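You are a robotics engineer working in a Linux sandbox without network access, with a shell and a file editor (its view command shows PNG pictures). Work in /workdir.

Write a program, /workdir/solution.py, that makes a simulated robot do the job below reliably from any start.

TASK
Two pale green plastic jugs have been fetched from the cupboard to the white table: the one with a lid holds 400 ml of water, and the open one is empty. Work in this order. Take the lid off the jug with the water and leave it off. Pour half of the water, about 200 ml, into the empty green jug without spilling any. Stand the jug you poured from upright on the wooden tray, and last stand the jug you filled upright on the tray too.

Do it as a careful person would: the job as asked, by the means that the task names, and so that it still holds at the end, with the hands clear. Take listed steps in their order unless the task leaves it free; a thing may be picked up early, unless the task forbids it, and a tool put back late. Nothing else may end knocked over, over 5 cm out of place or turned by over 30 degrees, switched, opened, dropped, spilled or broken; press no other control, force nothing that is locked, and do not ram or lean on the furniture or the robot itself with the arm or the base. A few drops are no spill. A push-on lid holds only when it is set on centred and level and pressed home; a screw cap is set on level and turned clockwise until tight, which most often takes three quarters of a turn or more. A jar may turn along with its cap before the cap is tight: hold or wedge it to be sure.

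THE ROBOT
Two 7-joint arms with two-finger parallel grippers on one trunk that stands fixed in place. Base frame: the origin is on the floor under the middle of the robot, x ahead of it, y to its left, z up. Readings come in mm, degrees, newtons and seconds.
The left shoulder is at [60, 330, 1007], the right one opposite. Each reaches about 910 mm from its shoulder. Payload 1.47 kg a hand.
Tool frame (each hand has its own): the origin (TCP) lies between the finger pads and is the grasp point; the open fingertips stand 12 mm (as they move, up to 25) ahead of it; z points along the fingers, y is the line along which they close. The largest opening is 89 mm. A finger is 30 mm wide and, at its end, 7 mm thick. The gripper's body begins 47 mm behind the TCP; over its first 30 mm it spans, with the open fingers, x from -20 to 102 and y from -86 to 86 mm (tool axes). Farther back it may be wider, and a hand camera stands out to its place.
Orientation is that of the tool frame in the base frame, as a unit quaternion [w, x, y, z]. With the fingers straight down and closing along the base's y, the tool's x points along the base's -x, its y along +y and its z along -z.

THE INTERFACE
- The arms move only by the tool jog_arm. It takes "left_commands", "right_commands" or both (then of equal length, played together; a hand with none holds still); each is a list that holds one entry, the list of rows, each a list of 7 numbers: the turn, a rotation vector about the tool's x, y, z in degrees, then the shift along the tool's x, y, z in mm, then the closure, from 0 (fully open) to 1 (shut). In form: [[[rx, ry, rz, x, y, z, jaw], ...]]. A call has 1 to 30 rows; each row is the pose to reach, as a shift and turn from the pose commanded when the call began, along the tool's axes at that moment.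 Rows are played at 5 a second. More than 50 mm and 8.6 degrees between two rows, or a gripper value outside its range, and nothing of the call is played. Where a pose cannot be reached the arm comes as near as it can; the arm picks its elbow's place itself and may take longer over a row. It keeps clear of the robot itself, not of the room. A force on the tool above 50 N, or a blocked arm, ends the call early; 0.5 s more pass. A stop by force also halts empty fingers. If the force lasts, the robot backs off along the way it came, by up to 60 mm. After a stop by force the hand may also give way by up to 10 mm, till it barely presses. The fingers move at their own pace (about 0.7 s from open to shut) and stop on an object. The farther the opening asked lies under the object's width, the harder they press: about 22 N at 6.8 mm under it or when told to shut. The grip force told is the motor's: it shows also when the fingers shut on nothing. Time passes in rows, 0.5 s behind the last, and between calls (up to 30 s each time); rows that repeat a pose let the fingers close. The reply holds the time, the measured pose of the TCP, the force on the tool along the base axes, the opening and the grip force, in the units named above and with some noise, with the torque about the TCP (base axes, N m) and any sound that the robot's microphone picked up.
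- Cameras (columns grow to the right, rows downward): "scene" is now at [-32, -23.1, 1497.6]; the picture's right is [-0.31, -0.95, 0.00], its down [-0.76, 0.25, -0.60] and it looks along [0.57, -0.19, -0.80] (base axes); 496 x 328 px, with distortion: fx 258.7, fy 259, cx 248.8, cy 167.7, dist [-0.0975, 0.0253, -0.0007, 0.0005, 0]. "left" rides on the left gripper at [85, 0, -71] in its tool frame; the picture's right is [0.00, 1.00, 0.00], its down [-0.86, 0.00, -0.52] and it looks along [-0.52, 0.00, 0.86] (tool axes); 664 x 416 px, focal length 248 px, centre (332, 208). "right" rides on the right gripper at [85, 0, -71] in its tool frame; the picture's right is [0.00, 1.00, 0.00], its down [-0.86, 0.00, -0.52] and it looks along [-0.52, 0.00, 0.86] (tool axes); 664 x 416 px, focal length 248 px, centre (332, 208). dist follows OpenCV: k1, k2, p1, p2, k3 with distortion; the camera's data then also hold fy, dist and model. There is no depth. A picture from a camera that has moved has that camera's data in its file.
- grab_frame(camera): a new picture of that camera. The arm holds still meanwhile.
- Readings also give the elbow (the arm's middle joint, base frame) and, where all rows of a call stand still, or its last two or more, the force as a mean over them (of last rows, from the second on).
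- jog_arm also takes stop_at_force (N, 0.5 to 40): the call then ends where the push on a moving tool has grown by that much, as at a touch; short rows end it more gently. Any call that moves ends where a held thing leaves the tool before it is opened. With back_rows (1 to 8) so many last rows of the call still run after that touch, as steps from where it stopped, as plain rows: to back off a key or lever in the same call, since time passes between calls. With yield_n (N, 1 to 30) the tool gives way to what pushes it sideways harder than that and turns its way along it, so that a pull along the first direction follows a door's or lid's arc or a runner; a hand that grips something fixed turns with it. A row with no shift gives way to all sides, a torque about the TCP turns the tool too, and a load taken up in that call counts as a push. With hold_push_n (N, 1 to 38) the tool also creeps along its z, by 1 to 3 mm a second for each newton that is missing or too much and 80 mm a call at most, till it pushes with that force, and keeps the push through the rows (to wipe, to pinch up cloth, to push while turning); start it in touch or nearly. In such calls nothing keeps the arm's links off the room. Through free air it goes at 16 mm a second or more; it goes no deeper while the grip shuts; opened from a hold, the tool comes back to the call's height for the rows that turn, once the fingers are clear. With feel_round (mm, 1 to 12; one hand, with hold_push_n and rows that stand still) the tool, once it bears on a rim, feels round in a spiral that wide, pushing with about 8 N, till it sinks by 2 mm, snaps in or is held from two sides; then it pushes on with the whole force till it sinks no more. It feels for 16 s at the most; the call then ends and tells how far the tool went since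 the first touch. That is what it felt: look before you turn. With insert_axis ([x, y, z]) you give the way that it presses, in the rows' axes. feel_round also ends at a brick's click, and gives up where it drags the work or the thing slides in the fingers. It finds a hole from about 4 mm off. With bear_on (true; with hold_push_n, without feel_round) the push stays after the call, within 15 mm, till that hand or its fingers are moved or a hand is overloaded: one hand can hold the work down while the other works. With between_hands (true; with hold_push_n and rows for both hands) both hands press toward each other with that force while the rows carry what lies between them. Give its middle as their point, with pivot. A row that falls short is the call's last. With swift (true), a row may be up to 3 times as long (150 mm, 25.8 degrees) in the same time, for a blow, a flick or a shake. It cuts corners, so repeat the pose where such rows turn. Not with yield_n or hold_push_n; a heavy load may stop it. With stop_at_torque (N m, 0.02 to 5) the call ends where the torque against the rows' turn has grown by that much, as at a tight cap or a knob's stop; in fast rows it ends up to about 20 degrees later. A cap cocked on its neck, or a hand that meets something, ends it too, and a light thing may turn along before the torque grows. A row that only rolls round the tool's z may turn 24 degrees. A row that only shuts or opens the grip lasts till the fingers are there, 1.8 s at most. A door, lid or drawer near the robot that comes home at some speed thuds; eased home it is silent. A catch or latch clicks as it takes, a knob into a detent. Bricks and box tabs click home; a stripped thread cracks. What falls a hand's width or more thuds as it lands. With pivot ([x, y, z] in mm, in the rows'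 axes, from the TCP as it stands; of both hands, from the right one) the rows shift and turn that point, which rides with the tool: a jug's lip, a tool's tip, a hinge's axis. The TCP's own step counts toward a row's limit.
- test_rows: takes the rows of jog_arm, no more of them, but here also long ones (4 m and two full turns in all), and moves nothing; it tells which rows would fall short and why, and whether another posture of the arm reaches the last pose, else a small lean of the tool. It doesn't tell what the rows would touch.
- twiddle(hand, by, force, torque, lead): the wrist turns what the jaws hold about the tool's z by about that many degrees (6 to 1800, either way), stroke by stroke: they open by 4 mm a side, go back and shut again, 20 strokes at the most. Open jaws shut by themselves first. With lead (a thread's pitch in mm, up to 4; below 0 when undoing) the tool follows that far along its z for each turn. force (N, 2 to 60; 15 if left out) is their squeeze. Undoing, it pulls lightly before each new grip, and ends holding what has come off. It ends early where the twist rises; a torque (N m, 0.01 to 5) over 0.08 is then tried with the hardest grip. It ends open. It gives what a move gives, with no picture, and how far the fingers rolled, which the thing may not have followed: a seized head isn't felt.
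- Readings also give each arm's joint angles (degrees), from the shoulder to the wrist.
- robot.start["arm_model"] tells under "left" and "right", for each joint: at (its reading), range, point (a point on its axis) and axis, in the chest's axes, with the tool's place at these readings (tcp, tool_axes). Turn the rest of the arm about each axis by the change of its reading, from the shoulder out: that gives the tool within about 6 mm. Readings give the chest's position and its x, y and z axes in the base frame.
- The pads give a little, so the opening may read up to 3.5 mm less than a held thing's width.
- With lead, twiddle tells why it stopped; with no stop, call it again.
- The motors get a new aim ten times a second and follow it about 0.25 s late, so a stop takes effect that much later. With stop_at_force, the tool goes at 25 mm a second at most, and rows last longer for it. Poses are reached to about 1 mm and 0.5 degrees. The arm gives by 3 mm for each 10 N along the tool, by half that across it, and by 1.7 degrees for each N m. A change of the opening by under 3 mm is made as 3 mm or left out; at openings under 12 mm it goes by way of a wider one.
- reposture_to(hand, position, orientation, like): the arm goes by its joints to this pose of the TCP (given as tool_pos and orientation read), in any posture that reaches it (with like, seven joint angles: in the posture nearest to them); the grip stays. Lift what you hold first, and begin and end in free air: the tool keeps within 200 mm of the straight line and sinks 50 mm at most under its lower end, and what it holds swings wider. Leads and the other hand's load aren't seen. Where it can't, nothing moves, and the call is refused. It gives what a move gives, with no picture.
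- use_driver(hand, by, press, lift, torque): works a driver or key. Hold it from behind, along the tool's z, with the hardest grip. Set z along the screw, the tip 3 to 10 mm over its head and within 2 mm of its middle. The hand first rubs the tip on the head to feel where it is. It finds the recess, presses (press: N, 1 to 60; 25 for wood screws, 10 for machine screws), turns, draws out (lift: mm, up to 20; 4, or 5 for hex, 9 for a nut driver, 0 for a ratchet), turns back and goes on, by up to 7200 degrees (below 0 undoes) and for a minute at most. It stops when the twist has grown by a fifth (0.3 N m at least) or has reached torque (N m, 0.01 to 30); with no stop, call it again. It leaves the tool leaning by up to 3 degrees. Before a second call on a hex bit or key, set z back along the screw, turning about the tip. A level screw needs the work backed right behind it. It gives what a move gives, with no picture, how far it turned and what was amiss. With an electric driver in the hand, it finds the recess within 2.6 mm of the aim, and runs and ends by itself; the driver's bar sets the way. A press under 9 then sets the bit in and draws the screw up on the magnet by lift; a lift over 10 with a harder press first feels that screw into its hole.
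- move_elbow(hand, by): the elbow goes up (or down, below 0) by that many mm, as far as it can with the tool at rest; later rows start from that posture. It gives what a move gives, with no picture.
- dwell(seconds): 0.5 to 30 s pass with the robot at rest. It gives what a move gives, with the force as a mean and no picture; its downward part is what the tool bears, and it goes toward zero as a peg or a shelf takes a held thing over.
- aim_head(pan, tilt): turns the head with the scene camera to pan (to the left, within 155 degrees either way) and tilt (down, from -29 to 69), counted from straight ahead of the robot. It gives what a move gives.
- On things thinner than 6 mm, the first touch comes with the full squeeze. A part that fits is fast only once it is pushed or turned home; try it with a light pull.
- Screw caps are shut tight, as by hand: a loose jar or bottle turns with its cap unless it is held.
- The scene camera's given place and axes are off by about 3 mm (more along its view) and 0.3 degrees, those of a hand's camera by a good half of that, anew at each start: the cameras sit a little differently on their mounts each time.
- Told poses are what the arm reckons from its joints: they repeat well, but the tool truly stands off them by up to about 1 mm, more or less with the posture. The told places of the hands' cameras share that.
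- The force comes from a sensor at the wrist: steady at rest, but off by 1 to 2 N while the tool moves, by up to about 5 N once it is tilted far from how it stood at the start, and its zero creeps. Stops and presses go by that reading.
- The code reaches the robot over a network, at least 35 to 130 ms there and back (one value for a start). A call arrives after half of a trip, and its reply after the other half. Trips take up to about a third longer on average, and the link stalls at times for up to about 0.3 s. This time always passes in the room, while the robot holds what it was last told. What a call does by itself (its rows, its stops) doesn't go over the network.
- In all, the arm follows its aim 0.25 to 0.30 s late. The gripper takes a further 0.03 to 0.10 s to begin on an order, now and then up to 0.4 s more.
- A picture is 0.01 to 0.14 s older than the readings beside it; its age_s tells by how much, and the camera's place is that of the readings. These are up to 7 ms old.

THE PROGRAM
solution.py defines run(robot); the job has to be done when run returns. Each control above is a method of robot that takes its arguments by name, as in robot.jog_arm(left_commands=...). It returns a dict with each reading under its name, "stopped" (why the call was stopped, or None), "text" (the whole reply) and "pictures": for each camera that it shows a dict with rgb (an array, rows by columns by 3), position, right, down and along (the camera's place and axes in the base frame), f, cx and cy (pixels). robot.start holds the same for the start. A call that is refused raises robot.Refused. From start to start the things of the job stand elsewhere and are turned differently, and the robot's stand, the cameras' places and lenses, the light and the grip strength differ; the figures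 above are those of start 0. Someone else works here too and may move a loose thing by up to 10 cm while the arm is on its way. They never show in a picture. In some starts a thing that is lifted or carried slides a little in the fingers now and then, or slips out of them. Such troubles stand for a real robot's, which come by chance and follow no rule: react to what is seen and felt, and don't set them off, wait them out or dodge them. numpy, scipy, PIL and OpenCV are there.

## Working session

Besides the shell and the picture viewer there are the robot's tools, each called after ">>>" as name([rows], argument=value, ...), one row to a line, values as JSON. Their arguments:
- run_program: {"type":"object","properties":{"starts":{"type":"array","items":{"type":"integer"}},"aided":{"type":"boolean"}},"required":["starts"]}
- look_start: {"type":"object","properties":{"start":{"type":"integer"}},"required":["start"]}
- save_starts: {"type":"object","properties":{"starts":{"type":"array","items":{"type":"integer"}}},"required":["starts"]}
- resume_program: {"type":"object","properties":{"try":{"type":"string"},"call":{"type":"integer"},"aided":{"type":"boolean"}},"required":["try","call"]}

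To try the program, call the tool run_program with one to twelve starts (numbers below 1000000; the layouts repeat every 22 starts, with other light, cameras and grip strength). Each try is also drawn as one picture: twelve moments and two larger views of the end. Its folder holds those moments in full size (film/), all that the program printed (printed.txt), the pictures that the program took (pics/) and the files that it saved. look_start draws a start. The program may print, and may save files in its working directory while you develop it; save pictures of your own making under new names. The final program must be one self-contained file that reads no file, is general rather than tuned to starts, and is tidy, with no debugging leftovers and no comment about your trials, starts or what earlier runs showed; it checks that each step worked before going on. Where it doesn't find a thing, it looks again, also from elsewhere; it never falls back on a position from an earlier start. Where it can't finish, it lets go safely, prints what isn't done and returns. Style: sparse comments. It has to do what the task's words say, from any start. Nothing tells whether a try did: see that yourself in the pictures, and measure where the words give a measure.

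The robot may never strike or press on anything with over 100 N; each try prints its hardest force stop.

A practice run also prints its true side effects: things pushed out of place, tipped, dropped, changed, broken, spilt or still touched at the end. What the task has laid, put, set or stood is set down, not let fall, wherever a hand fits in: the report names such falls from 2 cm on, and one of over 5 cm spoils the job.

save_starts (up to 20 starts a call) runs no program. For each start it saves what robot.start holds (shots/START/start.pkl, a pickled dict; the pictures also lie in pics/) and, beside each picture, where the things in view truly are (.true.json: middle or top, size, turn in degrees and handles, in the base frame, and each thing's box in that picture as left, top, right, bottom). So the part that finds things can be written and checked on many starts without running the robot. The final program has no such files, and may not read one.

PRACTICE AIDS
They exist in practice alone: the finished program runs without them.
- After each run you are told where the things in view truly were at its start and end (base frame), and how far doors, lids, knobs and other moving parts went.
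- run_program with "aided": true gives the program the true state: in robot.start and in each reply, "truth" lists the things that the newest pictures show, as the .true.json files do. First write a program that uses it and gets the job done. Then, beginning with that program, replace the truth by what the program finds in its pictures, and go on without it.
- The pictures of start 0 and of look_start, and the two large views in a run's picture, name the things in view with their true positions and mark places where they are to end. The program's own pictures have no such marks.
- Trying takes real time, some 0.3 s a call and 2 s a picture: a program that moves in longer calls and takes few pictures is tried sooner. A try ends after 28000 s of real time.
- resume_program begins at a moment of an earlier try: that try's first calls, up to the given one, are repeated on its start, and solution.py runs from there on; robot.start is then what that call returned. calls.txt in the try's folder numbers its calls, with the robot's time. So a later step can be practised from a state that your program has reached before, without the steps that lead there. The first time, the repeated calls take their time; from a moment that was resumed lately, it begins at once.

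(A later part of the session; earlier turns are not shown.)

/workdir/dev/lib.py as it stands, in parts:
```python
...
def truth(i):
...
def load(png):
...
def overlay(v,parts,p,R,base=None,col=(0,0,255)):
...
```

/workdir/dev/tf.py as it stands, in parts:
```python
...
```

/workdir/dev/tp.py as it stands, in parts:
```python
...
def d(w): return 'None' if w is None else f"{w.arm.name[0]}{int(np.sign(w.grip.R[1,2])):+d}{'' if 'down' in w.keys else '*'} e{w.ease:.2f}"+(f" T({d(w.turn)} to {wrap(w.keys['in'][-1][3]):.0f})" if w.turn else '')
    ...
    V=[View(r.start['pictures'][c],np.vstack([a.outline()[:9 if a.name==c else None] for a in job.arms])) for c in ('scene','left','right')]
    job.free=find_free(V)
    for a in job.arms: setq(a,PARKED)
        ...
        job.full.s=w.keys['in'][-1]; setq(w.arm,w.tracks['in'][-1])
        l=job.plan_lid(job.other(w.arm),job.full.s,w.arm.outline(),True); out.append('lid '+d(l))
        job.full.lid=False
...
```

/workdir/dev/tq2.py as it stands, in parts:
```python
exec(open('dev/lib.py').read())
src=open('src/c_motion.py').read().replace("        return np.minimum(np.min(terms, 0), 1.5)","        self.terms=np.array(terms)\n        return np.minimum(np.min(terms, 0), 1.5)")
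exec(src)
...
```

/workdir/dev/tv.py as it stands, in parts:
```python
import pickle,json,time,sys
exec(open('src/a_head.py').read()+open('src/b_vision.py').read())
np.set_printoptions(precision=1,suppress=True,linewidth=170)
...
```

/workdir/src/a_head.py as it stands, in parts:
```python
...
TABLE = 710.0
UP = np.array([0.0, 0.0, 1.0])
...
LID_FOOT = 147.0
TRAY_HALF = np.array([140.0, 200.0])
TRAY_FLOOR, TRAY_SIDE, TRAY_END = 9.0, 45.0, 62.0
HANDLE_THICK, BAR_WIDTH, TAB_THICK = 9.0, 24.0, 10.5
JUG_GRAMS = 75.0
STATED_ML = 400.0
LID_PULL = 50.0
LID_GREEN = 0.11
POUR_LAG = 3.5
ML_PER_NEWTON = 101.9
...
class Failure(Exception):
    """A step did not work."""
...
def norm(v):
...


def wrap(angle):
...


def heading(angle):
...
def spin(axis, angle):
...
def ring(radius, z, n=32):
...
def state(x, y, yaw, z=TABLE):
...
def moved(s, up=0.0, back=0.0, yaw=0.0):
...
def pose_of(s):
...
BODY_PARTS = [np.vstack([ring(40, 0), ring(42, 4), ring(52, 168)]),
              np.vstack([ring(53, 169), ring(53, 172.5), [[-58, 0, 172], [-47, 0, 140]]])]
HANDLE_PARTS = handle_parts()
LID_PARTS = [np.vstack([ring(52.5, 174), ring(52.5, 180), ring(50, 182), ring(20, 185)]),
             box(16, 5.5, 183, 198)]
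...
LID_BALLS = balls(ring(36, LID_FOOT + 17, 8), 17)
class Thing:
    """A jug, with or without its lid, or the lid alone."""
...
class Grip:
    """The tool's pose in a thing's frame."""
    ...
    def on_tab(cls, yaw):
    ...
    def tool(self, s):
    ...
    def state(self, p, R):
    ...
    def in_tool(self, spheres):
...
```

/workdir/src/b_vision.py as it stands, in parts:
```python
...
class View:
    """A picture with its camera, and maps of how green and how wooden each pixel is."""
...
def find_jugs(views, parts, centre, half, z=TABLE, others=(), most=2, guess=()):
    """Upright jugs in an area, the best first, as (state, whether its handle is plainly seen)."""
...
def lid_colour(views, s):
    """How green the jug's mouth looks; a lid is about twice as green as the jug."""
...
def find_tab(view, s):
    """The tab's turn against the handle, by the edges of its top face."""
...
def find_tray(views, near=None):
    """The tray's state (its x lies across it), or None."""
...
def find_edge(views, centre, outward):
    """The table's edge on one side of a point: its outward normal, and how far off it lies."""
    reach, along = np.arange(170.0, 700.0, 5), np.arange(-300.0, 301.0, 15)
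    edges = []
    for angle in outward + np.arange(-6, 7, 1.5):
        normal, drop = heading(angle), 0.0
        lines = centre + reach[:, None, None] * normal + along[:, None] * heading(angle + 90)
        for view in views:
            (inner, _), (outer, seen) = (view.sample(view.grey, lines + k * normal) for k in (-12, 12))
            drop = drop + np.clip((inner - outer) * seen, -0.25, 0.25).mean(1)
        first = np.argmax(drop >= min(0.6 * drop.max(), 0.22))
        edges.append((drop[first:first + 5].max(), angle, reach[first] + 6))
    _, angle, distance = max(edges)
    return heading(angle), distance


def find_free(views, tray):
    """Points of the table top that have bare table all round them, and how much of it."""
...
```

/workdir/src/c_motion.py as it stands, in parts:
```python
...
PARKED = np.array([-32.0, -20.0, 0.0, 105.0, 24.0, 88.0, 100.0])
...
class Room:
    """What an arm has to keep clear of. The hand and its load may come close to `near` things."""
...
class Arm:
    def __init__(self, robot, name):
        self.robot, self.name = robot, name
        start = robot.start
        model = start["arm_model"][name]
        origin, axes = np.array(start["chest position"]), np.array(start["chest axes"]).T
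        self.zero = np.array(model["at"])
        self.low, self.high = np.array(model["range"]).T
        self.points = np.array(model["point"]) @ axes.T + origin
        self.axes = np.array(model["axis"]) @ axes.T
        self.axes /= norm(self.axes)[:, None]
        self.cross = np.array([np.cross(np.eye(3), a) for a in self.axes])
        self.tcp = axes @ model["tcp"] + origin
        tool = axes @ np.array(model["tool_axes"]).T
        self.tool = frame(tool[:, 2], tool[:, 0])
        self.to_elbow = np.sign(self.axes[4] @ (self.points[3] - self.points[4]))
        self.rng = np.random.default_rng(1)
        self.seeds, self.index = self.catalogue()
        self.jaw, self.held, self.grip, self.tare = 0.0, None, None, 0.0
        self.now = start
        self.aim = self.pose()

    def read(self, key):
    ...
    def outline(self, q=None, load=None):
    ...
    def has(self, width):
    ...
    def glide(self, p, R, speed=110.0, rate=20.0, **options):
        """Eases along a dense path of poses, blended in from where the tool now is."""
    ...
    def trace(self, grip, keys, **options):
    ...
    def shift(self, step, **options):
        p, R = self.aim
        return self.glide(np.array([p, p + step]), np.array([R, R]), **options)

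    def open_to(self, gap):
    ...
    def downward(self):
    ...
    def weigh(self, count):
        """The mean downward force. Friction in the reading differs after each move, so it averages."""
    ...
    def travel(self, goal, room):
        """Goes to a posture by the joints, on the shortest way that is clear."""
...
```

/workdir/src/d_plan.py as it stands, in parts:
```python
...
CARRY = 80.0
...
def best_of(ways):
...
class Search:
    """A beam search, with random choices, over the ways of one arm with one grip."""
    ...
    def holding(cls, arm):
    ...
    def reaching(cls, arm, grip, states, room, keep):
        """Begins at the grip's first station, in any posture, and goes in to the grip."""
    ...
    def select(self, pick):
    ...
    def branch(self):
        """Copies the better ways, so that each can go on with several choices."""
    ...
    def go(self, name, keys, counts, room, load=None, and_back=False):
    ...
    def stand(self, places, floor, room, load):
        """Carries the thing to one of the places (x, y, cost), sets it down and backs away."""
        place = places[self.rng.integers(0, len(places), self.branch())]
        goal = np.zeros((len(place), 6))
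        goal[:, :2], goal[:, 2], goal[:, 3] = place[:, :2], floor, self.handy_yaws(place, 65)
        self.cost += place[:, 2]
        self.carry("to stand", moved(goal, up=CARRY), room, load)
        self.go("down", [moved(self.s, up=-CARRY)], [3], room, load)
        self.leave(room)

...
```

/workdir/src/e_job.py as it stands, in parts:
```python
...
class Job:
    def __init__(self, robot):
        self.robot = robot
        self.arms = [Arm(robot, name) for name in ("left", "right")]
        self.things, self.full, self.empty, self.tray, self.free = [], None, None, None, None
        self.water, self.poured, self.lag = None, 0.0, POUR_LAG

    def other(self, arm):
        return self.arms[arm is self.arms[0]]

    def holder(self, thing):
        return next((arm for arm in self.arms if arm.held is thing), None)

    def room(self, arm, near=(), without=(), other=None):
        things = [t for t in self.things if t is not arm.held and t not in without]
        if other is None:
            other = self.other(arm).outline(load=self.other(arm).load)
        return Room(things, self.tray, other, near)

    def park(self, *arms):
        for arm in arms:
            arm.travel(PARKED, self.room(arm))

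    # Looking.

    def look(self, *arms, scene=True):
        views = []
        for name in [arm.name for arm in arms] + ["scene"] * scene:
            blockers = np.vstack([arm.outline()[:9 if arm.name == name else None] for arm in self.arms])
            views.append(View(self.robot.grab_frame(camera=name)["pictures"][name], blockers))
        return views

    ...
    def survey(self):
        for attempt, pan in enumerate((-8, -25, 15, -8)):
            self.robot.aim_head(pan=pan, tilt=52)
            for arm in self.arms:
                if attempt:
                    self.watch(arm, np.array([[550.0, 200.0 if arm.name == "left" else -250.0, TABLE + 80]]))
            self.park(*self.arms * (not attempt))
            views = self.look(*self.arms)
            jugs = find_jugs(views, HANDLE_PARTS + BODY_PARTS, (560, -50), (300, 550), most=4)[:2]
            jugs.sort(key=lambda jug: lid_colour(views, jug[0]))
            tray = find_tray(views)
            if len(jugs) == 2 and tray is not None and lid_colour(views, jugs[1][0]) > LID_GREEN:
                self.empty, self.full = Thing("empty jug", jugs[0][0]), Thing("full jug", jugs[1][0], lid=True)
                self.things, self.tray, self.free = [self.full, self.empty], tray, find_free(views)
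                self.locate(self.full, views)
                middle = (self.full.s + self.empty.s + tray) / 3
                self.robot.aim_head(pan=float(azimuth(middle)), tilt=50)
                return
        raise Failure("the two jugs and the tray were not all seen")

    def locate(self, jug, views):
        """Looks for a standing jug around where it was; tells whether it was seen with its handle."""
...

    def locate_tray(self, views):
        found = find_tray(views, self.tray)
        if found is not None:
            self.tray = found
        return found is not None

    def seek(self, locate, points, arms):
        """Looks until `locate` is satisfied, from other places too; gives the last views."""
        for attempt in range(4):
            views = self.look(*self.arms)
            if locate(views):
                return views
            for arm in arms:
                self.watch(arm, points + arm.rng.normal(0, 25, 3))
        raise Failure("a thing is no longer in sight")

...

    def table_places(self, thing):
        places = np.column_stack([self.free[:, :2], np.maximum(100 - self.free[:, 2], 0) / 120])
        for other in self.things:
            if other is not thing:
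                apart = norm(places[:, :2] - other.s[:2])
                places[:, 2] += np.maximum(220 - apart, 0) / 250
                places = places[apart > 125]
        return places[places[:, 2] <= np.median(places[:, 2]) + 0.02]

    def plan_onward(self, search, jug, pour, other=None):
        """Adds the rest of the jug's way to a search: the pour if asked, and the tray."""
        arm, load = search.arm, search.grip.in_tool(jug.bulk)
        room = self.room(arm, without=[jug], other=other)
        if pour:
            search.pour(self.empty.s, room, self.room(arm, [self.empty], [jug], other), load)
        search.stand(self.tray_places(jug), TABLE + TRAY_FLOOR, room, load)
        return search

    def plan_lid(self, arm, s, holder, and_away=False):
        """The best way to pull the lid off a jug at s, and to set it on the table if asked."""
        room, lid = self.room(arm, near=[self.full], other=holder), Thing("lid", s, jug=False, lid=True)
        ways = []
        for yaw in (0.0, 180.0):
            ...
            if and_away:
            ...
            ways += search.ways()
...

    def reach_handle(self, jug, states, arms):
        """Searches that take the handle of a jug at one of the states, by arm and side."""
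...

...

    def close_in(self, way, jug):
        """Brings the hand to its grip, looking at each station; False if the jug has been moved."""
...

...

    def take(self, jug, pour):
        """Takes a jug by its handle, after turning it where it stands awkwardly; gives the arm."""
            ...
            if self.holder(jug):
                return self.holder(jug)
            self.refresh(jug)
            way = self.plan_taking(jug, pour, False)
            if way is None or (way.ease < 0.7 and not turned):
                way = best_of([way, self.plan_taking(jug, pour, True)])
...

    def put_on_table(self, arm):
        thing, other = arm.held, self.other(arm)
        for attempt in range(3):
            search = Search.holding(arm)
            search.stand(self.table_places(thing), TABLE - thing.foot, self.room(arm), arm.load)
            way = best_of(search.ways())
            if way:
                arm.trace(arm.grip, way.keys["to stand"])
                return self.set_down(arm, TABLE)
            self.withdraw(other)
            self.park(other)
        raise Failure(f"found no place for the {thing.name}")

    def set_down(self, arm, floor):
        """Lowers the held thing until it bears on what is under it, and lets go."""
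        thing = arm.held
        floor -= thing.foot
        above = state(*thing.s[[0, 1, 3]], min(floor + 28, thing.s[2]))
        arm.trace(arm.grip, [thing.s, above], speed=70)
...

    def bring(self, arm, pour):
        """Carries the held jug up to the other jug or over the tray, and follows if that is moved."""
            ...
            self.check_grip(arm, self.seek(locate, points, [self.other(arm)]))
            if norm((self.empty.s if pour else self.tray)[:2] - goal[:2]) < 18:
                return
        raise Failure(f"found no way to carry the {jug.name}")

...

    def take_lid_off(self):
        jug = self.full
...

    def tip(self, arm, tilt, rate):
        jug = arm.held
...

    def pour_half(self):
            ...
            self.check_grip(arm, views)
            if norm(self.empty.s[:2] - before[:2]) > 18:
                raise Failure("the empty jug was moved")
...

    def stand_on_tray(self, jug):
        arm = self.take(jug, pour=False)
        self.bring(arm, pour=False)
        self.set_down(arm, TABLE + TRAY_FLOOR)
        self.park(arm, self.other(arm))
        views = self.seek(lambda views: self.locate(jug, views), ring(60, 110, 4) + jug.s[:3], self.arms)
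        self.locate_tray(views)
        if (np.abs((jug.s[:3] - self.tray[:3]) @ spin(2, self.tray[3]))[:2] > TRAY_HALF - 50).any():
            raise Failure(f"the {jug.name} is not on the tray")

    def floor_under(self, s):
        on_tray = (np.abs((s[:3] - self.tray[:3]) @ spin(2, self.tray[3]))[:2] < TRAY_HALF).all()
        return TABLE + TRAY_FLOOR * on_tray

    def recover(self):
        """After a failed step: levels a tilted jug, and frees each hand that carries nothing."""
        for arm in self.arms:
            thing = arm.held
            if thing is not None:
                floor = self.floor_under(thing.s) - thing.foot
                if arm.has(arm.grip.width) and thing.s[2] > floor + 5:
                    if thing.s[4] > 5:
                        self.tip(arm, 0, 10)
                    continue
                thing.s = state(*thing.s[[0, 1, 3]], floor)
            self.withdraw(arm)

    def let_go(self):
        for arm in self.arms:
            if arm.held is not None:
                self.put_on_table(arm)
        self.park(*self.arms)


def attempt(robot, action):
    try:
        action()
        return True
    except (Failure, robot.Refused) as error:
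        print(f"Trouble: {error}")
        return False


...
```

View /workdir/dev/o.png

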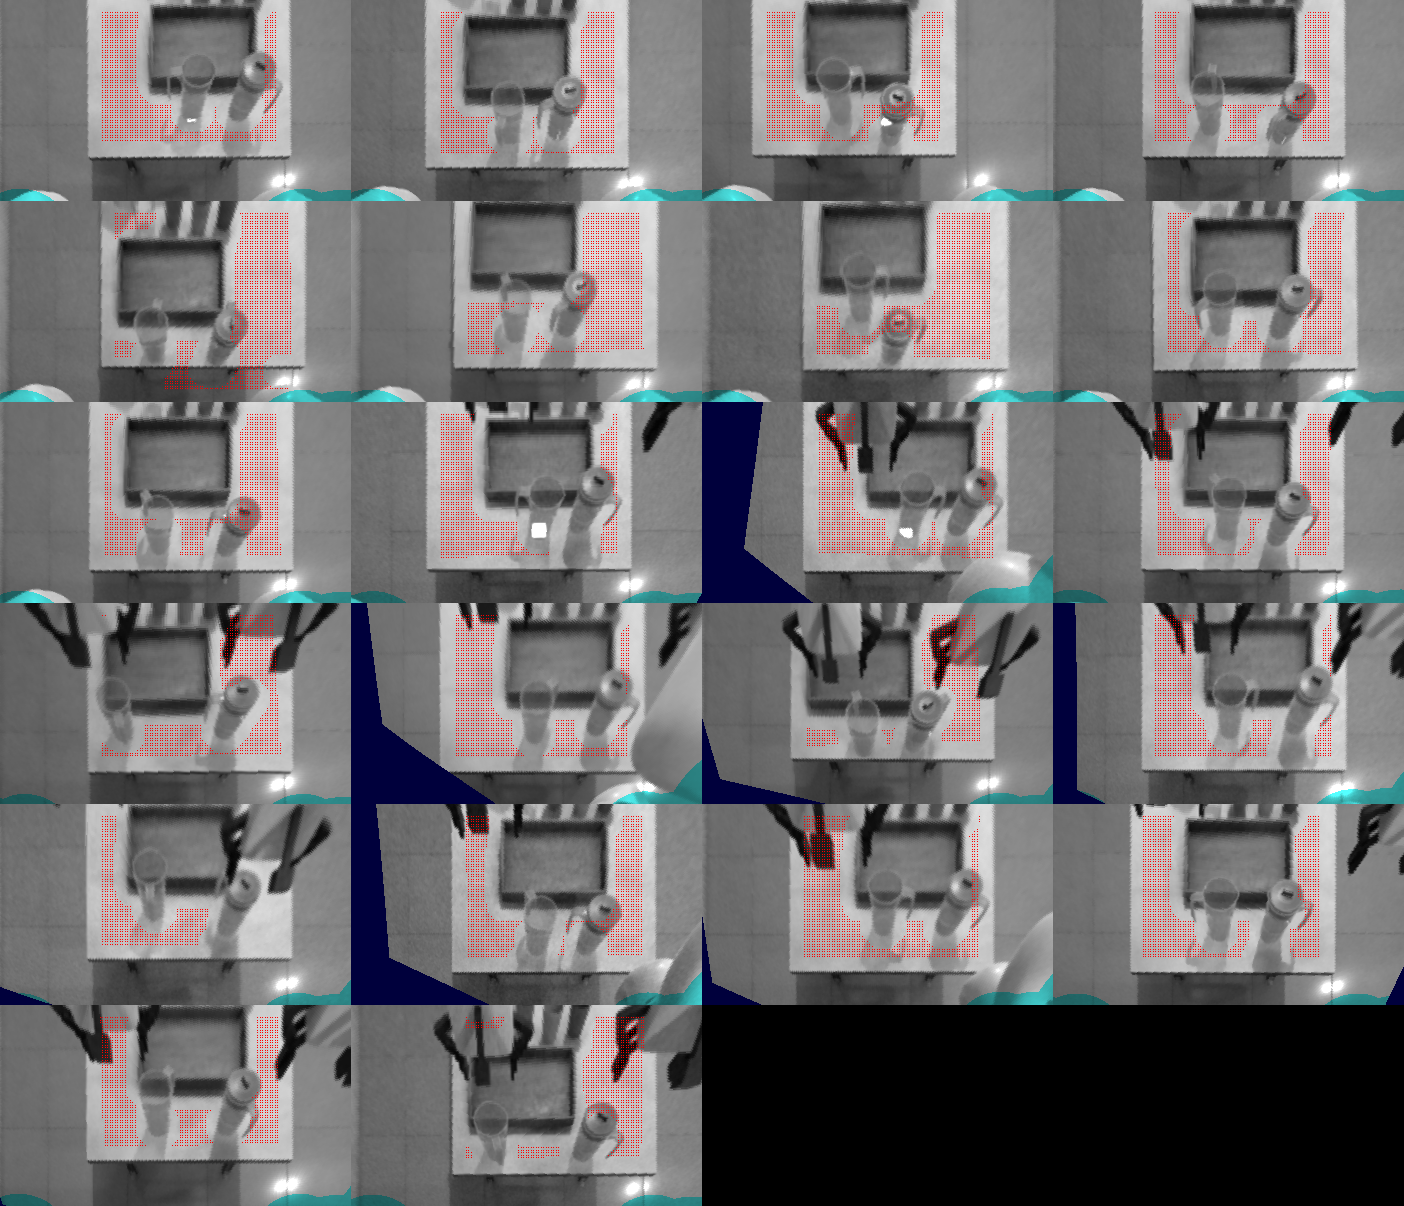

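```bash
cd /workdir; python3 - <<'E'
s=open('src/b_vision.py').read()
s=s.replace('''    reach, along = np.arange(170.0, 700.0, 5), np.arange(-300.0, 301.0, 15)
    edges = []
''','''    reach, along = np.arange(170.0, 700.0, 5), np.arange(-300.0, 301.0, 15)
    reach, edges = reach[centre[0] + reach * heading(outward)[0] > 240], []
''')
open('src/b_vision.py','w').write(s)
E
python3 dev/tf.py runs/018_start[456] shots/4 shots/14 shots/21; ls runs/014_start0/pics | tail -22
cat > dev/tt.py <<'E'
exec(open('dev/lib.py').read())
ims=[]
for f,s in [(f,state(578,-306,-118)) for f in sys.argv[1:]]:
    v=View(load(f)); s=find_jugs([v],HANDLE_PARTS+BODY_PARTS+LID_PARTS,s[:2],(140,140),guess=[s[:3]])[0][0]
    t=find_tab(v,s); print(f,s,t,lid_colour([v],s))
    ims.append(overlay(v,LID_PARTS[1:],*pose_of(moved(s,yaw=t))))
cv2.imwrite('dev/o.png',np.hstack(ims))
E
```

```text
runs/018_start4 [(90.0, 271), (180.0, 311), (-88.5, 536)]
runs/018_start5 [(90.0, 271), (-178.5, 466), (-88.5, 526)]
runs/018_start6 [(90.0, 266), (178.5, 466), (-90.0, 536)]
shots/4 [(91.5, 276), (180.0, 321), (-88.5, 531)]
shots/14 [(91.5, 271), (-178.5, 336), (-87.0, 526)]
shots/21 [(90.0, 271), (-178.5, 321), (-91.5, 536)]
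042_scene.json
042_scene.png
050_left.json
050_left.png
051_right.json
051_right.png
052_scene.json
052_scene.png
057_left.json
057_left.png
058_scene.json
058_scene.png
060_left.json
060_left.png
062_left.json
062_left.png
085_right.json
085_right.png
086_scene.json
086_scene.png
088_right.json
088_right.png
```

```bash
cd /workdir; python3 dev/tt.py runs/014_start0/pics/085_right.png runs/014_start0/pics/088_right.png; ls runs/017_start0/pics | grep png | head -24 | tr '\n' ' '
```

```text
runs/014_start0/pics/085_right.png [ 577.  -305.5  710.  -120.     0.     0. ] -42.0 0.19632846
runs/014_start0/pics/088_right.png [ 577.5 -305.5  710.  -120.     0.     0. ] -42.0 0.19063717
000_left.png 000_right.png 000_scene.png 009_left.png 010_right.png 011_scene.png 013_left.png 014_right.png 015_scene.png 022_left.png 023_scene.png 025_left.png 028_left.png 048_right.png 049_scene.png 051_right.png 078_right.png 079_left.png 080_scene.png 089_left.png 090_right.png 091_scene.png 095_right.png 096_scene.png 
```

View /workdir/dev/o.png

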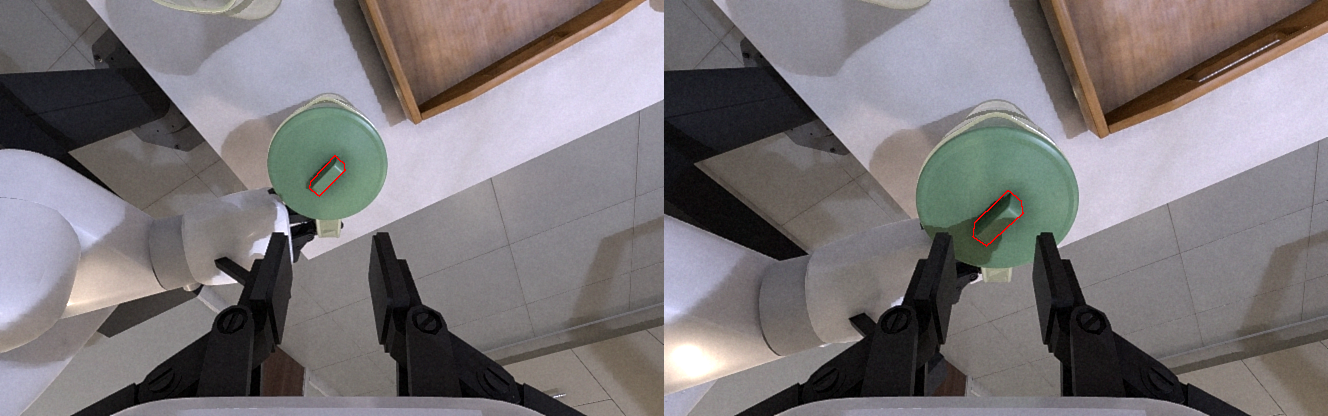

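```bash
cd /workdir; python3 - <<'E'
s=open('src/e_job.py').read()
def rep(a,b,new):
    global s
    i=s.index(a); j=s.index(b,i) if b else len(s)
    s=s[:i]+new+s[j:]

rep("    def __init__(self, robot):","    def other(",'''    def __init__(self, robot):
        self.robot = robot
        self.arms = [Arm(robot, name) for name in ("left", "right")]
        self.things, self.full, self.empty, self.lid = [], None, None, None
        self.tray, self.free, self.lid_green, self.tab = None, None, None, 0.0
        self.water, self.poured, self.lag = None, 0.0, POUR_LAG

''')
rep("    def holder(","    def room(",'''    def holder(self, thing):
        return next((arm for arm in self.arms if arm.held is thing), None)

    def on_tray(self, s, margin=0.0):
        return (np.abs((s[:3] - self.tray[:3]) @ spin(2, self.tray[3]))[:2] < TRAY_HALF - margin).all()

    def floor_under(self, thing):
        return TABLE + TRAY_FLOOR * self.on_tray(thing.s) - thing.foot

    def carries(self, arm):
        thing = arm.held
        return thing is not None and arm.has(arm.grip.width) and thing.s[2] > self.floor_under(thing) + 5

''')
rep("    def park(","    # Looking.",'''    def park(self, *arms):
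        for arm in arms:
            if arm.grip is None:
                arm.travel(PARKED, self.room(arm))

''')
rep("            jugs.sort(key=lambda jug: lid_colour","                middle = ",'''            jugs = sorted(((lid_colour(views, s), s) for s, _ in jugs), key=lambda jug: jug[0])
            tray = find_tray(views)
            if len(jugs) == 2 and tray is not None and jugs[1][0] > jugs[0][0] + 0.04:
                self.empty, self.full = Thing("empty jug", jugs[0][1]), Thing("full jug", jugs[1][1], lid=True)
                self.lid = Thing("lid", self.full.s, jug=False, lid=True)
                self.things, self.tray, self.free = [self.full, self.empty], tray, find_free(views, tray)
                self.lid_green = (jugs[0][0] + jugs[1][0]) / 2
''')
rep("    def locate_tray(","    def seek(",'''    def locate_tray(self, views):
        found = find_tray(views, self.tray)
        if found is None:
            return False
        riders = [t for t in self.things if t.jug and not self.holder(t) and self.on_tray(t.s)]
        shift, self.tray = found - self.tray, found
        for jug in riders * bool(norm(shift[:2]) > NUDGE):
            jug.s = jug.s + shift * [1, 1, 0, 0, 0, 0]
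            self.locate(jug, views)
        return True

''')
rep("    def table_places(","    def plan_onward(",'''    def table_places(self, arm, thing):
        places = np.column_stack([self.free[:, :2], np.maximum(100 - self.free[:, 2], 0) / 150])
        for other in self.things:
            if other is not thing:
                apart = norm(places[:, :2] - other.s[:2])
                places[:, 2] += np.maximum(200 - apart, 0) / 300
                places = places[apart > 118]
        clear = [not self.on_tray(np.r_[place[:2], 0], -60) for place in places]
        return places[(norm(places[:, :2] - arm.points[0, :2]) < 730) & np.array(clear, bool)]

''')
rep("    def plan_lid(","    def reach_handle(",'''    def plan_lid(self, arm, s, holder):
        """The best way to pull the lid off a jug at s and to set it on the table."""
        room, places = self.room(arm, near=[self.full], other=holder), self.table_places(arm, self.lid)
        ways = []
        for yaw in (self.tab, self.tab + 180):
            search = Search.reaching(arm, Grip.on_tab(yaw), np.tile(s, (60, 1)), room, 25)
            search.go("pull", [moved(search.s, up=LID_PULL)], [1], room)
            search.stand(places, TABLE - LID_FOOT, self.room(arm, other=holder), search.grip.in_tool(LID_BALLS))
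            ways += search.ways()
        return best_of(ways)

''')
rep("    def close_in(","    def take(",'''    def as_planned(self, way, jug, views):
        """Whether all still stands as it did when the way was planned."""
        planned = way.keys["in"][-1]
        if len(views) > 1:
            other = self.empty if jug is self.full else self.full
            before = other.s
            if self.locate(other, views) and norm(other.s[:2] - before[:2]) > NUDGE:
                return False
        if not self.locate(jug, views):
            return False
        if way.grip.width == TAB_THICK:
            tab = find_tab(views[0], jug.s)
            if abs(wrap(2 * (tab - self.tab))) > 30:
                self.tab = tab
                return False
        return norm(jug.s[:2] - planned[:2]) < 25 and abs(wrap(jug.s[3] - planned[3])) < 15

    def close_in(self, way, jug):
        """Brings the hand to its grip, looking at each station; False if something has been moved."""
        arm, grip = way.arm, way.grip
        arm.open_to(grip.opening)
        arm.travel(way.start, self.room(arm))
        arm.grip, arm.station = grip, grip.stations[0]
        for following in grip.stations[1:] + [(0, 0)]:
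            last = following == (0, 0)
            if last and grip.width == HANDLE_THICK and self.water is None:
                arm.tare = arm.weigh(10)
            for _ in range(4):
                expected = jug.s
                if not self.as_planned(way, jug, self.look(arm, scene=arm.station == grip.stations[0])):
                    self.withdraw(arm)
                    return False
                if not last or norm(grip.tool(jug.s)[0] - grip.tool(expected)[0]) < 3:
                    break
                arm.trace(grip, [moved(jug.s, *arm.station)] * 2, speed=30)
            station, arm.station = arm.station, following
            arm.trace(grip, [moved(jug.s, *station), moved(jug.s, *following)], speed=30 if last else 80)
        arm.open_to(0)
        if not arm.has(grip.width):
            raise Failure(f"the {arm.name} hand did not get its grip")
        return True

    def withdraw(self, arm):
        """Lets go of a thing that stands, and backs away to the grip's first station."""
        grip, arm.held, arm.grip = arm.grip, None, None
        if grip is not None:
            arm.open_to(grip.opening)
            up, back = np.subtract(grip.stations[0], arm.station)
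            arm.shift(-back * arm.aim[1][:, 2], speed=50)
            arm.shift(up * UP)

    def release(self, *arms):
        for arm in arms:
            if self.carries(arm):
                self.put_on_table(arm)
            self.withdraw(arm)

    def refresh(self, jug):
        """With the hands clear, finds the jug again and notes what else has been moved."""
        self.park(*self.arms)
        free = [arm for arm in self.arms if arm.grip is None]
        views = self.seek(lambda views: self.locate(jug, views), ring(70, 110, 4) + jug.s[:3], free)
        self.locate_tray(views)
        self.locate(self.empty if jug is self.full else self.full, views)
        self.park(*self.arms)
        return views

''')
s=s.replace('''                return self.holder(jug)
            self.refresh(jug)
''','''                return self.holder(jug)
            self.release(*self.arms)
            self.refresh(jug)
''')
rep("    def put_on_table(","    def set_down(",'''    def put_on_table(self, arm):
        thing, other = arm.held, self.other(arm)
        for attempt in range(4):
            search = Search.holding(arm)
            search.stand(self.table_places(arm, thing), TABLE - thing.foot, self.room(arm), arm.load)
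            way = best_of(search.ways())
            if way:
                arm.trace(arm.grip, way.keys["to stand"])
                return self.set_down(arm)
            if attempt and not self.carries(other):
                self.withdraw(other)
                self.park(other)
        raise Failure(f"found no place for the {thing.name}")

''')
s=s.replace('''    def set_down(self, arm, floor):''','''    def set_down(self, arm):''').replace('''        thing = arm.held
        floor -= thing.foot
''','''        thing = arm.held
        floor = self.floor_under(thing)
''')
s=s.replace('''            if norm((self.empty.s if pour else self.tray)[:2] - goal[:2]) < 18:
                return
''','''            if norm((self.empty.s if pour else self.tray)[:2] - goal[:2]) < NUDGE:
                return
        self.release(arm)
''')
rep("    def take_lid_off(","    def tip(",'''    def sees_lid_on(self):
        jug = self.full
        views = self.look(*self.arms) if self.holder(jug) else self.refresh(jug)
        jug.lid = lid_colour(views, jug.s) > self.lid_green
        self.things = [jug, self.empty] + [self.lid] * (not jug.lid)
        return jug.lid

    def pull_lid(self):
        """One hand holds the jug down by its handle while the other pulls the lid up by its tab."""
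        jug = self.full
        holder = self.take(jug, pour=True)
        arm = self.other(holder)
        for attempt in range(3):
            way = self.plan_lid(arm, jug.s, holder.outline())
            if way and self.close_in(way, jug):
                break
        else:
            raise Failure("found no way to the lid")
        arm.held, self.lid.s, jug.lid = self.lid, jug.s, False
        before = arm.downward()
        if not arm.shift(LID_PULL * UP, speed=7) or arm.downward() - before > 6:
            arm.trace(arm.grip, [self.lid.s, jug.s], speed=10)
            self.withdraw(arm)
            raise Failure("the lid did not come off")

    def take_lid_off(self):
        if not self.holder(self.lid) and (self.full.lid or self.sees_lid_on()):
            self.pull_lid()
        arm, holder = self.holder(self.lid), self.holder(self.full)
        if arm:
            self.put_on_table(arm)
            self.park(arm)
        if self.sees_lid_on():
            raise Failure("the lid is still on the jug")
        if holder and holder.held:
            way = best_of(self.plan_onward(Search.holding(holder), self.full, True).ways())
            if way is None or way.ease < 0.7:
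                self.withdraw(holder)

''')
s=s.replace('''            if norm(self.empty.s[:2] - before[:2]) > 18:''','''            if norm(self.empty.s[:2] - before[:2]) > NUDGE:''')
rep("    def stand_on_tray(","def attempt(",'''    def stand_on_tray(self, jug):
        if self.holder(jug) or not self.on_tray(jug.s, 50):
            arm = self.take(jug, pour=False)
            self.bring(arm, pour=False)
            self.set_down(arm)
        self.refresh(jug)
        if not self.on_tray(jug.s, 50):
            raise Failure(f"the {jug.name} is not on the tray")

    # When a step has failed.

    def level(self, arm):
        """Brings a tilted jug upright again, clear of whatever stands there now."""
        search = Search.holding(arm)
        n, rng = search.branch(), arm.rng
        dry = moved(search.s, up=10.0)
        dry[:, 4] = np.minimum(dry[:, 4], 50)
        goal = dry * [1, 1, 0, 1, 0, 0] + np.c_[rng.normal(0, 70, (n, 2)), TABLE + rng.uniform(CARRY, 220, n),
                                                np.zeros((n, 3))]
        search.cost += norm(goal[:, :3] - dry[:, :3]) / 1000
        search.go("level", [dry, goal], [1, 8], self.room(arm), arm.load)
        way = best_of(search.ways())
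        if way is None:
            return self.tip(arm, 0, 10)
        arm.trace(arm.grip, way.keys["level"], speed=50, rate=10)

    def recover(self):
        """Levels a tilted jug, and frees each hand that carries nothing."""
        for arm in self.arms:
            thing = arm.held
            if not self.carries(arm):
                if thing is not None:
                    thing.s = state(*thing.s[[0, 1, 3]], self.floor_under(thing))
                self.withdraw(arm)
            elif thing.s[4] > 5:
                self.level(arm)

    def let_go(self):
        self.release(*self.arms)
        self.park(*self.arms)


''')
open('src/e_job.py','w').write(s)

s=open('src/a_head.py').read()
s=s.replace("LID_GREEN = 0.11\n","NUDGE = 18.0\n").replace("JUG_GRAMS = 75.0","JUG_GRAMS = 82.0")
open('src/a_head.py','w').write(s)

s=open('src/c_motion.py').read()
s=s.replace("self.jaw, self.held, self.grip, self.tare = 0.0, None, None, 0.0","self.jaw, self.tare = 0.0, 0.0\n        self.held, self.grip, self.station = None, None, None")
s=s.replace('''        p, R = self.aim
        return self.glide(np.array([p, p + step])''','''        p, R = self.aim
        return norm(step) < 0.1 or self.glide(np.array([p, p + step])''')
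open('src/c_motion.py','w').write(s)

s=open('src/d_plan.py').read()
s=s.replace('''        place = places[self.rng.integers(0, len(places), self.branch())]
''','''        self.select(np.full(len(self.q), len(places) > 0))
        place = places[self.rng.integers(0, max(len(places), 1), self.branch())]
''')
open('src/d_plan.py','w').write(s)

s=open('dev/tp.py').read()
s=s.replace("job.free=find_free(V)","job.free=find_free(V,truth(i%22)[2]); job.lid=Thing('lid',A,False,True)").replace("w.arm.outline(),True)","w.arm.outline())").replace("out.append('lid '+d(l))","out.append('lid '+d(l)+(str(l.keys['down'][-1][:2]) if l else ''))")
open('dev/tp.py','w').write(s)
E
(python3 dev/tp.py $(seq 0 21) > dev/tp_a.txt 2>&1 &  python3 dev/tp.py $(seq 22 43) > dev/tp_b.txt 2>&1; wait); cat dev/tp_a.txt dev/tp_b.txt
```

```text
0 A [ 580. -308. -120.] B [ 583. -118.   86.] | None | 21s
1 A [ 500. -183.  109.] B [483.  10. 160.] | None | 17s
2 A [ 474. -107. -109.] B [558.  91. -74.] | None | 65s
3 A [ 487. -263.  127.] B [525.  27. -12.] | None | 50s
4 A [ 391. -215.   -5.] B [401.  34. -16.] | None | 54s
5 A [ 514. -202.  128.] B [491.   3.  24.] | None | 15s
6 A [ 404. -104.  -76.] B [577.  18. -85.] | None | 30s
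7 A [ 508. -256.  -84.] B [524. -18. 126.] | None | 17s
8 A [ 442. -252.   81.] B [451.  18.  30.] | None | 30s
9 A [ 530. -260. -120.] B [ 506. -102.   80.] | None | 21s
10 A [ 530. -367. -120.] B [ 525. -176.  -92.] | None | 11s
11 A [ 485. -246. -111.] B [506. -44.  41.] | None | 17s
12 A [ 514. -245.   94.] B [ 511.  157. -167.] | None | 14s
13 A [ 530. -326. -120.] B [501. -81. -43.] | None | 12s
14 A [ 467. -196.  -54.] B [446.   6.  16.] | None | 39s
15 A [ 530. -314. -120.] B [514. -52. -71.] | None | 22s
16 A [ 525. -261.   41.] B [592.  32. 179.] | None | 20s
17 A [ 454. -290.   80.] B [454. -92.  25.] | None | 11s
18 A [ 530. -324. -120.] B [533. -75. -99.] | None | 11s
19 A [ 503. -210. -102.] B [513.  -4.  90.] | None | 14s
20 A [ 532. -258. -150.] B [533.  15. -35.] | None | 28s
21 A [ 437. -271. -126.] B [ 442.   74. -165.] | None | 13s
22 A [ 580. -308.  -48.] B [ 557.  -72. -108.] | None | 19s
23 A [ 532. -225.   70.] B [483.  10.  51.] | None | 18s
24 A [ 459. -169.  -61.] B [558.  91. -34.] | None | 43s
25 A [ 460. -233. -122.] B [ 525.   27. -180.] | None | 18s
26 A [ 391. -215.   -3.] B [401.  34. -96.] | None | 64s
27 A [ 514. -202.   71.] B [491.   3. -67.] | None | 35s
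28 A [ 404. -104.  127.] B [577.  18. 139.] | None | 36s
29 A [ 503. -208. -162.] B [524. -18.   2.] | None | 30s
30 A [ 482. -296.  -95.] B [451.  18. -26.] | None | 21s
31 A [ 530. -260.  145.] B [ 426.  -88. -156.] | None | 17s
32 A [ 530. -367. -122.] B [ 489. -103.   26.] | None | 13s
33 A [ 485. -246.  -20.] B [506. -44.  25.] | None | 17s
34 A [ 474. -302. -179.] B [511. 157. 134.] | None | 34s
35 A [ 530. -326.  -58.] B [501. -81. -15.] | None | 14s
36 A [ 467. -196. -115.] B [447.  54. -37.] | None | 50s
37 A [ 512. -371.   73.] B [514. -52.  58.] | None | 21s
38 A [ 525. -261.   -5.] B [529. -40. -90.] | None | 13s
39 A [ 454. -290.    1.] B [454. -92.  14.] | None | 9s
40 A [ 530. -324.   83.] B [533. -75.  70.] | None | 14s
41 A [ 503. -210.  163.] B [513.  -4.  96.] | None | 14s
42 A [ 532. -258.   99.] B [518. -28. -22.] | None | 17s
43 A [ 451. -187.   55.] B [ 442.   74. -164.] | None | 26s
```

```bash
cd /workdir; python3 - <<'E'
s=open('src/e_job.py').read()
s=s.replace('''        room, places = self.room(arm, near=[self.full], other=holder), self.table_places(arm, self.lid)
        ways = []
''','''        jug, places, ways = Thing("open jug", s), self.table_places(arm, self.lid), []
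        close_room, room = (Room([jug, self.empty], self.tray, holder, near) for near in ([jug], []))
''').replace('''np.tile(s, (60, 1)), room, 25)
            search.go("pull", [moved(search.s, up=LID_PULL)], [1], room)
            search.stand(places, TABLE - LID_FOOT, self.room(arm, other=holder), search.grip.in_tool(LID_BALLS))
''','''np.tile(s, (60, 1)), close_room, 25)
            search.go("pull", [moved(search.s, up=LID_PULL)], [1], close_room)
            search.stand(places, TABLE - LID_FOOT, room, search.grip.in_tool(LID_BALLS))
''')
open('src/e_job.py','w').write(s)
E
export OMP_NUM_THREADS=1 OPENBLAS_NUM_THREADS=1; (python3 dev/tp.py $(seq 0 21) > dev/tp_a.txt 2>&1 &  python3 dev/tp.py $(seq 22 43) > dev/tp_b.txt 2>&1; wait); cat dev/tp_a.txt dev/tp_b.txt | sed 's/\. */ /2g' | cut -c1-200
```

```text
0 A [ 580. -308 -120 ] B [ 583 -118 86 ] | l+1* e0 95 T(r+0* e1 00 to -167) | lid r+0 e1 00[ 480 -450 ] | re r-1 e1 00 | pour -175 at [  10 -105 ] | B l-1 e0 92 | 25s
1 A [ 500. -183 109 ] B [483 10 160 ] | l+1* e1 00 T(r+0* e1 00 to -141) | lid r+0 e1 00[ 610 -350 ] | re r-1 e1 00 | pour -132 at [  0 -85 ] | B l+1 e1 00 | 30s
2 A [ 474. -107 -109 ] B [558 91 -74 ] | l+1 e0 76 | lid r+0 e1 00[ 590 -270 ] | pour -130 at [-10 95 ] | B l+1 e0 96 | 14s
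3 A [ 487. -263 127 ] B [525 27 -12 ] | l+1* e1 00 T(r+0* e1 00 to -125) | lid r+0 e1 00[ 720 -410 ] | re r-1 e1 00 | pour -144 at [ -10 -105 ] | B r+1 e1 00 | 31s
4 A [ 391. -215 -5 ] B [401 34 -16 ] | r-1 e1 00 T(r+0* e1 00 to -104) | lid l+0 e1 00[440 160 ] | pour -126 at [ 20 -75 ] | B l-1 e1 00 | 13s
5 A [ 514. -202 128 ] B [491 3 24 ] | l+1* e0 91 T(r+0* e1 00 to -145) | lid r+0 e1 00[ 550 -400 ] | re r-1 e0 92 | pour -134 at [   0 -105 ] | B l-1 e1 00 | 28s
6 A [ 404. -104 -76 ] B [577 18 -85 ] | l+1 e1 00 T(l+0* e1 00 to 139) | lid r+0 e1 00[ 520 -310 ] | pour 164 at [ 40 105 ] | B l+1 e0 96 | 13s
7 A [ 508. -256 -84 ] B [524 -18 126 ] | l+1 e0 87 T(r+0* e1 00 to -139) | lid r+0 e1 00[ 480 -450 ] | pour -153 at [ 0 75 ] | B l+1 e1 00 | 22s
8 A [ 442. -252 81 ] B [451 18 30 ] | l+1* e1 00 T(r+0* e1 00 to -167) | lid r+0 e1 00[ 620 -400 ] | re r-1 e1 00 | pour -135 at [-10 -95 ] | B l-1 e1 00 | 30s
9 A [ 530. -260 -120 ] B [ 506 -102 80 ] | l+1 e0 99 T(r+0* e1 00 to -151) | lid r+0 e1 00[ 740 -390 ] | pour 141 at [ 31 -74 ] | B r-1 e1 00 | 21s
10 A [ 530. -367 -120 ] B [ 525 -176 -92 ] | l+1 e0 79 T(r+0* e1 00 to -166) | lid r+0 e1 00[570 80 ] | pour 172 at [  0 105 ] | B r+1 e1 00 T(r+0* e1 00 to 168) | 20s
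11 A [ 485. -246 -111 ] B [506 -44 41 ] | l+1* e1 00 T(r+0* e1 00 to -163) | lid r+0 e1 00[ 670 -390 ] | re r-1 e1 00 | pour -142 at [-10 -75 ] | B l-1 e1 00 | 28s
12 A [ 514. -245 94 ] B [ 511 157 -167 ] | l+1* e0 99 T(r+0* e1 00 to -178) | lid r+0 e1 00[ 470 -420 ] | re r+1 e0 99 | pour -94 at [40 85 ] | B r-1 e1 00 | 23s
13 A [ 530. -326 -120 ] B [501 -81 -43 ] | l+1 e0 81 T(r+0* e1 00 to -162) | lid r+0 e1 00[ 720 -450 ] | pour -136 at [ 30 115 ] | B r+1 e0 91 | 16s
14 A [ 467. -196 -54 ] B [446 6 16 ] | r+1 e0 76 | lid l+0 e0 76[480 200 ] | pour -41 at [-20 95 ] | B r+1 e1 00 | 5s
15 A [ 530. -314 -120 ] B [514 -52 -71 ] | l+1* e1 00 T(r+0* e1 00 to -143) | lid r+0 e1 00[510 130 ] | re r-1 e1 00 | pour -140 at [-10 -85 ] | B l+1 e1 00 | 19s
16 A [ 525. -261 41 ] B [592 32 179 ] | l+1* e0 85 T(r+0* e1 00 to -157) | lid r+0 e1 00[ 560 -120 ] | re r+1 e1 00 | pour -118 at [ 10 -75 ] | B l+1 e1 00 | 30s
17 A [ 454. -290 80 ] B [454 -92 25 ] | l+1* e1 00 T(r+0* e1 00 to -166) | lid r+0 e1 00[ 570 -460 ] | re l+1 e1 00 | pour -135 at [-10 115 ] | B r+1 e1 00 | 17s
18 A [ 530. -324 -120 ] B [533 -75 -99 ] | l+1 e0 93 T(r+0* e1 00 to -166) | lid r+0 e1 00[ 680 -440 ] | pour -167 at [ 30 115 ] | B l+1 e0 98 | 14s
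19 A [ 503. -210 -102 ] B [513 -4 90 ] | l+1 e1 00 T(r+0* e1 00 to -161) | lid r+0 e1 00[ 700 -370 ] | pour 156 at [ 30 115 ] | B r-1 e0 84 | 23s
20 A [ 532. -258 -150 ] B [533 15 -35 ] | l+1* e1 00 | lid r+0 e1 00[ 630 -420 ] | re r-1 e1 00 | pour -138 at [  20 -115 ] | B r+1 e0 99 | 19s
21 A [ 437. -271 -126 ] B [ 442 74 -165 ] | l+1 e0 62 T(r+0* e1 00 to -145) | lid r+0 e1 00[ 630 -370 ] | pour -103 at [ 10 -85 ] | B r-1 e1 00 | 17s
22 A [ 580. -308 -48 ] B [ 557 -72 -108 ] | l+1 e0 84 T(r+0* e1 00 to -162) | lid r+0 e1 00[ 530 -450 ] | pour 174 at [ 0 75 ] | B r+1 e1 00 | 19s
23 A [ 532. -225 70 ] B [483 10 51 ] | l+1* e1 00 T(r+0* e1 00 to -148) | lid r+0 e1 00[ 710 -350 ] | re r-1 e1 00 | pour -135 at [  10 -115 ] | B r-1 e1 00 | 24s
24 A [ 459. -169 -61 ] B [558 91 -34 ] | r-1 e1 00 T(r+0* e1 00 to -150) | lid l+0 e1 00[520 300 ] | pour -138 at [-20 -85 ] | B l+1 e1 00 | 15s
25 A [ 460. -233 -122 ] B [ 525 27 -180 ] | l+1 e0 76 T(r+0* e1 00 to -171) | lid r+0 e1 00[ 500 -420 ] | pour -119 at [ 0 85 ] | B r-1 e1 00 | 18s
26 A [ 391. -215 -3 ] B [401 34 -96 ] | r+1 e0 63 | lid l+0 e1 00[420 180 ] | pour -31 at [-10 115 ] | B l+1 e0 99 | 29s
27 A [ 514. -202 71 ] B [491 3 -67 ] | l+1 e0 60 T(r+0* e0 60 to -136) | lid r+0 e1 00[ 480 -400 ] | pour -135 at [ 50 115 ] | B l+1 e1 00 | 37s
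28 A [ 404. -104 127 ] B [577 18 139 ] | r+1 e1 00 T(l+0* e1 00 to -9) | lid l+0 e1 00[450 140 ] | pour -57 at [-30 -95 ] | B l-1 e1 00 | 12s
29 A [ 503. -208 -162 ] B [524 -18 2 ] | l+1 e0 99 | lid r+0 e1 00[ 490 -420 ] | pour -122 at [50 75 ] | B r+1 e1 00 | 18s
30 A [ 482. -296 -95 ] B [451 18 -26 ] | l+1 e0 74 T(r+0* e1 00 to -135) | lid r+0 e1 00[ 680 -370 ] | pour -139 at [-10 105 ] | B r+1 e1 00 | 16s
31 A [ 530. -260 145 ] B [ 426 -88 -156 ] | l-1 e0 69 T(r+0* e0 69 to 19) | lid r+0 e1 00[ 450 -380 ] | pour 15 at [-52 94 ] | B r-1 e1 00 | 25s
32 A [ 530. -367 -122 ] B [ 489 -103 26 ] | l-1 e0 64 T(r+0* e1 00 to 69) | lid r+0 e1 00[ 690 -490 ] | pour 136 at [-20 85 ] | B r-1 e1 00 | 17s
33 A [ 485. -246 -20 ] B [506 -44 25 ] | l+1 e1 00 T(r+0* e1 00 to -169) | lid r+0 e1 00[ 670 -390 ] | pour 137 at [ 20 115 ] | B r+1 e1 00 | 16s
34 A [ 474. -302 -179 ] B [511 157 134 ] | l+1 e1 00 | lid r+0 e1 00[ 740 -270 ] | pour -83 at [-50 95 ] | B l+1 e1 00 | 23s
35 A [ 530. -326 -58 ] B [501 -81 -15 ] | l+1* e1 00 T(r+0* e1 00 to -146) | lid r+0 e1 00[550 120 ] | re r-1 e0 97 | pour -143 at [-20 -75 ] | B l-1 e1 00 | 23s
36 A [ 467. -196 -115 ] B [447 54 -37 ] | r-1 e1 00 | lid l+0 e1 00[480 200 ] | pour -140 at [ -20 -105 ] | B l-1 e1 00 | 11s
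37 A [ 512. -371 73 ] B [514 -52 58 ] | l+1 e0 99 T(r+0* e1 00 to -147) | lid r+0 e1 00[510 140 ] | pour -144 at [40 85 ] | B r-1 e0 98 | 15s
38 A [ 525. -261 -5 ] B [529 -40 -90 ] | l+1 e0 87 T(r+0* e1 00 to -165) | lid r+0 e0 95[560 130 ] | pour -163 at [-10 95 ] | B l+1 e0 96 | 16s
39 A [ 454. -290 1 ] B [454 -92 14 ] | l+1 e1 00 T(r+0* e1 00 to -157) | lid r+0 e1 00[ 560 -460 ] | pour 141 at [-20 115 ] | B r+1 e1 00 | 14s
40 A [ 530. -324 83 ] B [533 -75 70 ] | l+1* e1 00 T(r+0* e1 00 to -160) | lid r+0 e1 00[560 100 ] | re r-1 e1 00 | pour -156 at [   0 -105 ] | B r-1 e1 00 | 27s
41 A [ 503. -210 163 ] B [513 -4 96 ] | l+1* e1 00 T(r+0* e1 00 to -159) | lid r+0 e1 00[ 470 -370 ] | re r-1 e1 00 | pour -142 at [  20 -105 ] | B r-1 e1 00 | 31s
42 A [ 532. -258 99 ] B [518 -28 -22 ] | l+1 e1 00 T(r+0* e1 00 to -159) | lid r+0 e1 00[ 650 -420 ] | pour -130 at [20 95 ] | B r+1 e1 00 | 25s
43 A [ 451. -187 55 ] B [ 442 74 -164 ] | r+1 e0 82 T(r+0* e1 00 to -44) | lid l+0 e0 69[430 -60 ] | pour -51 at [-10 -85 ] | B r-1 e1 00 | 26s
```

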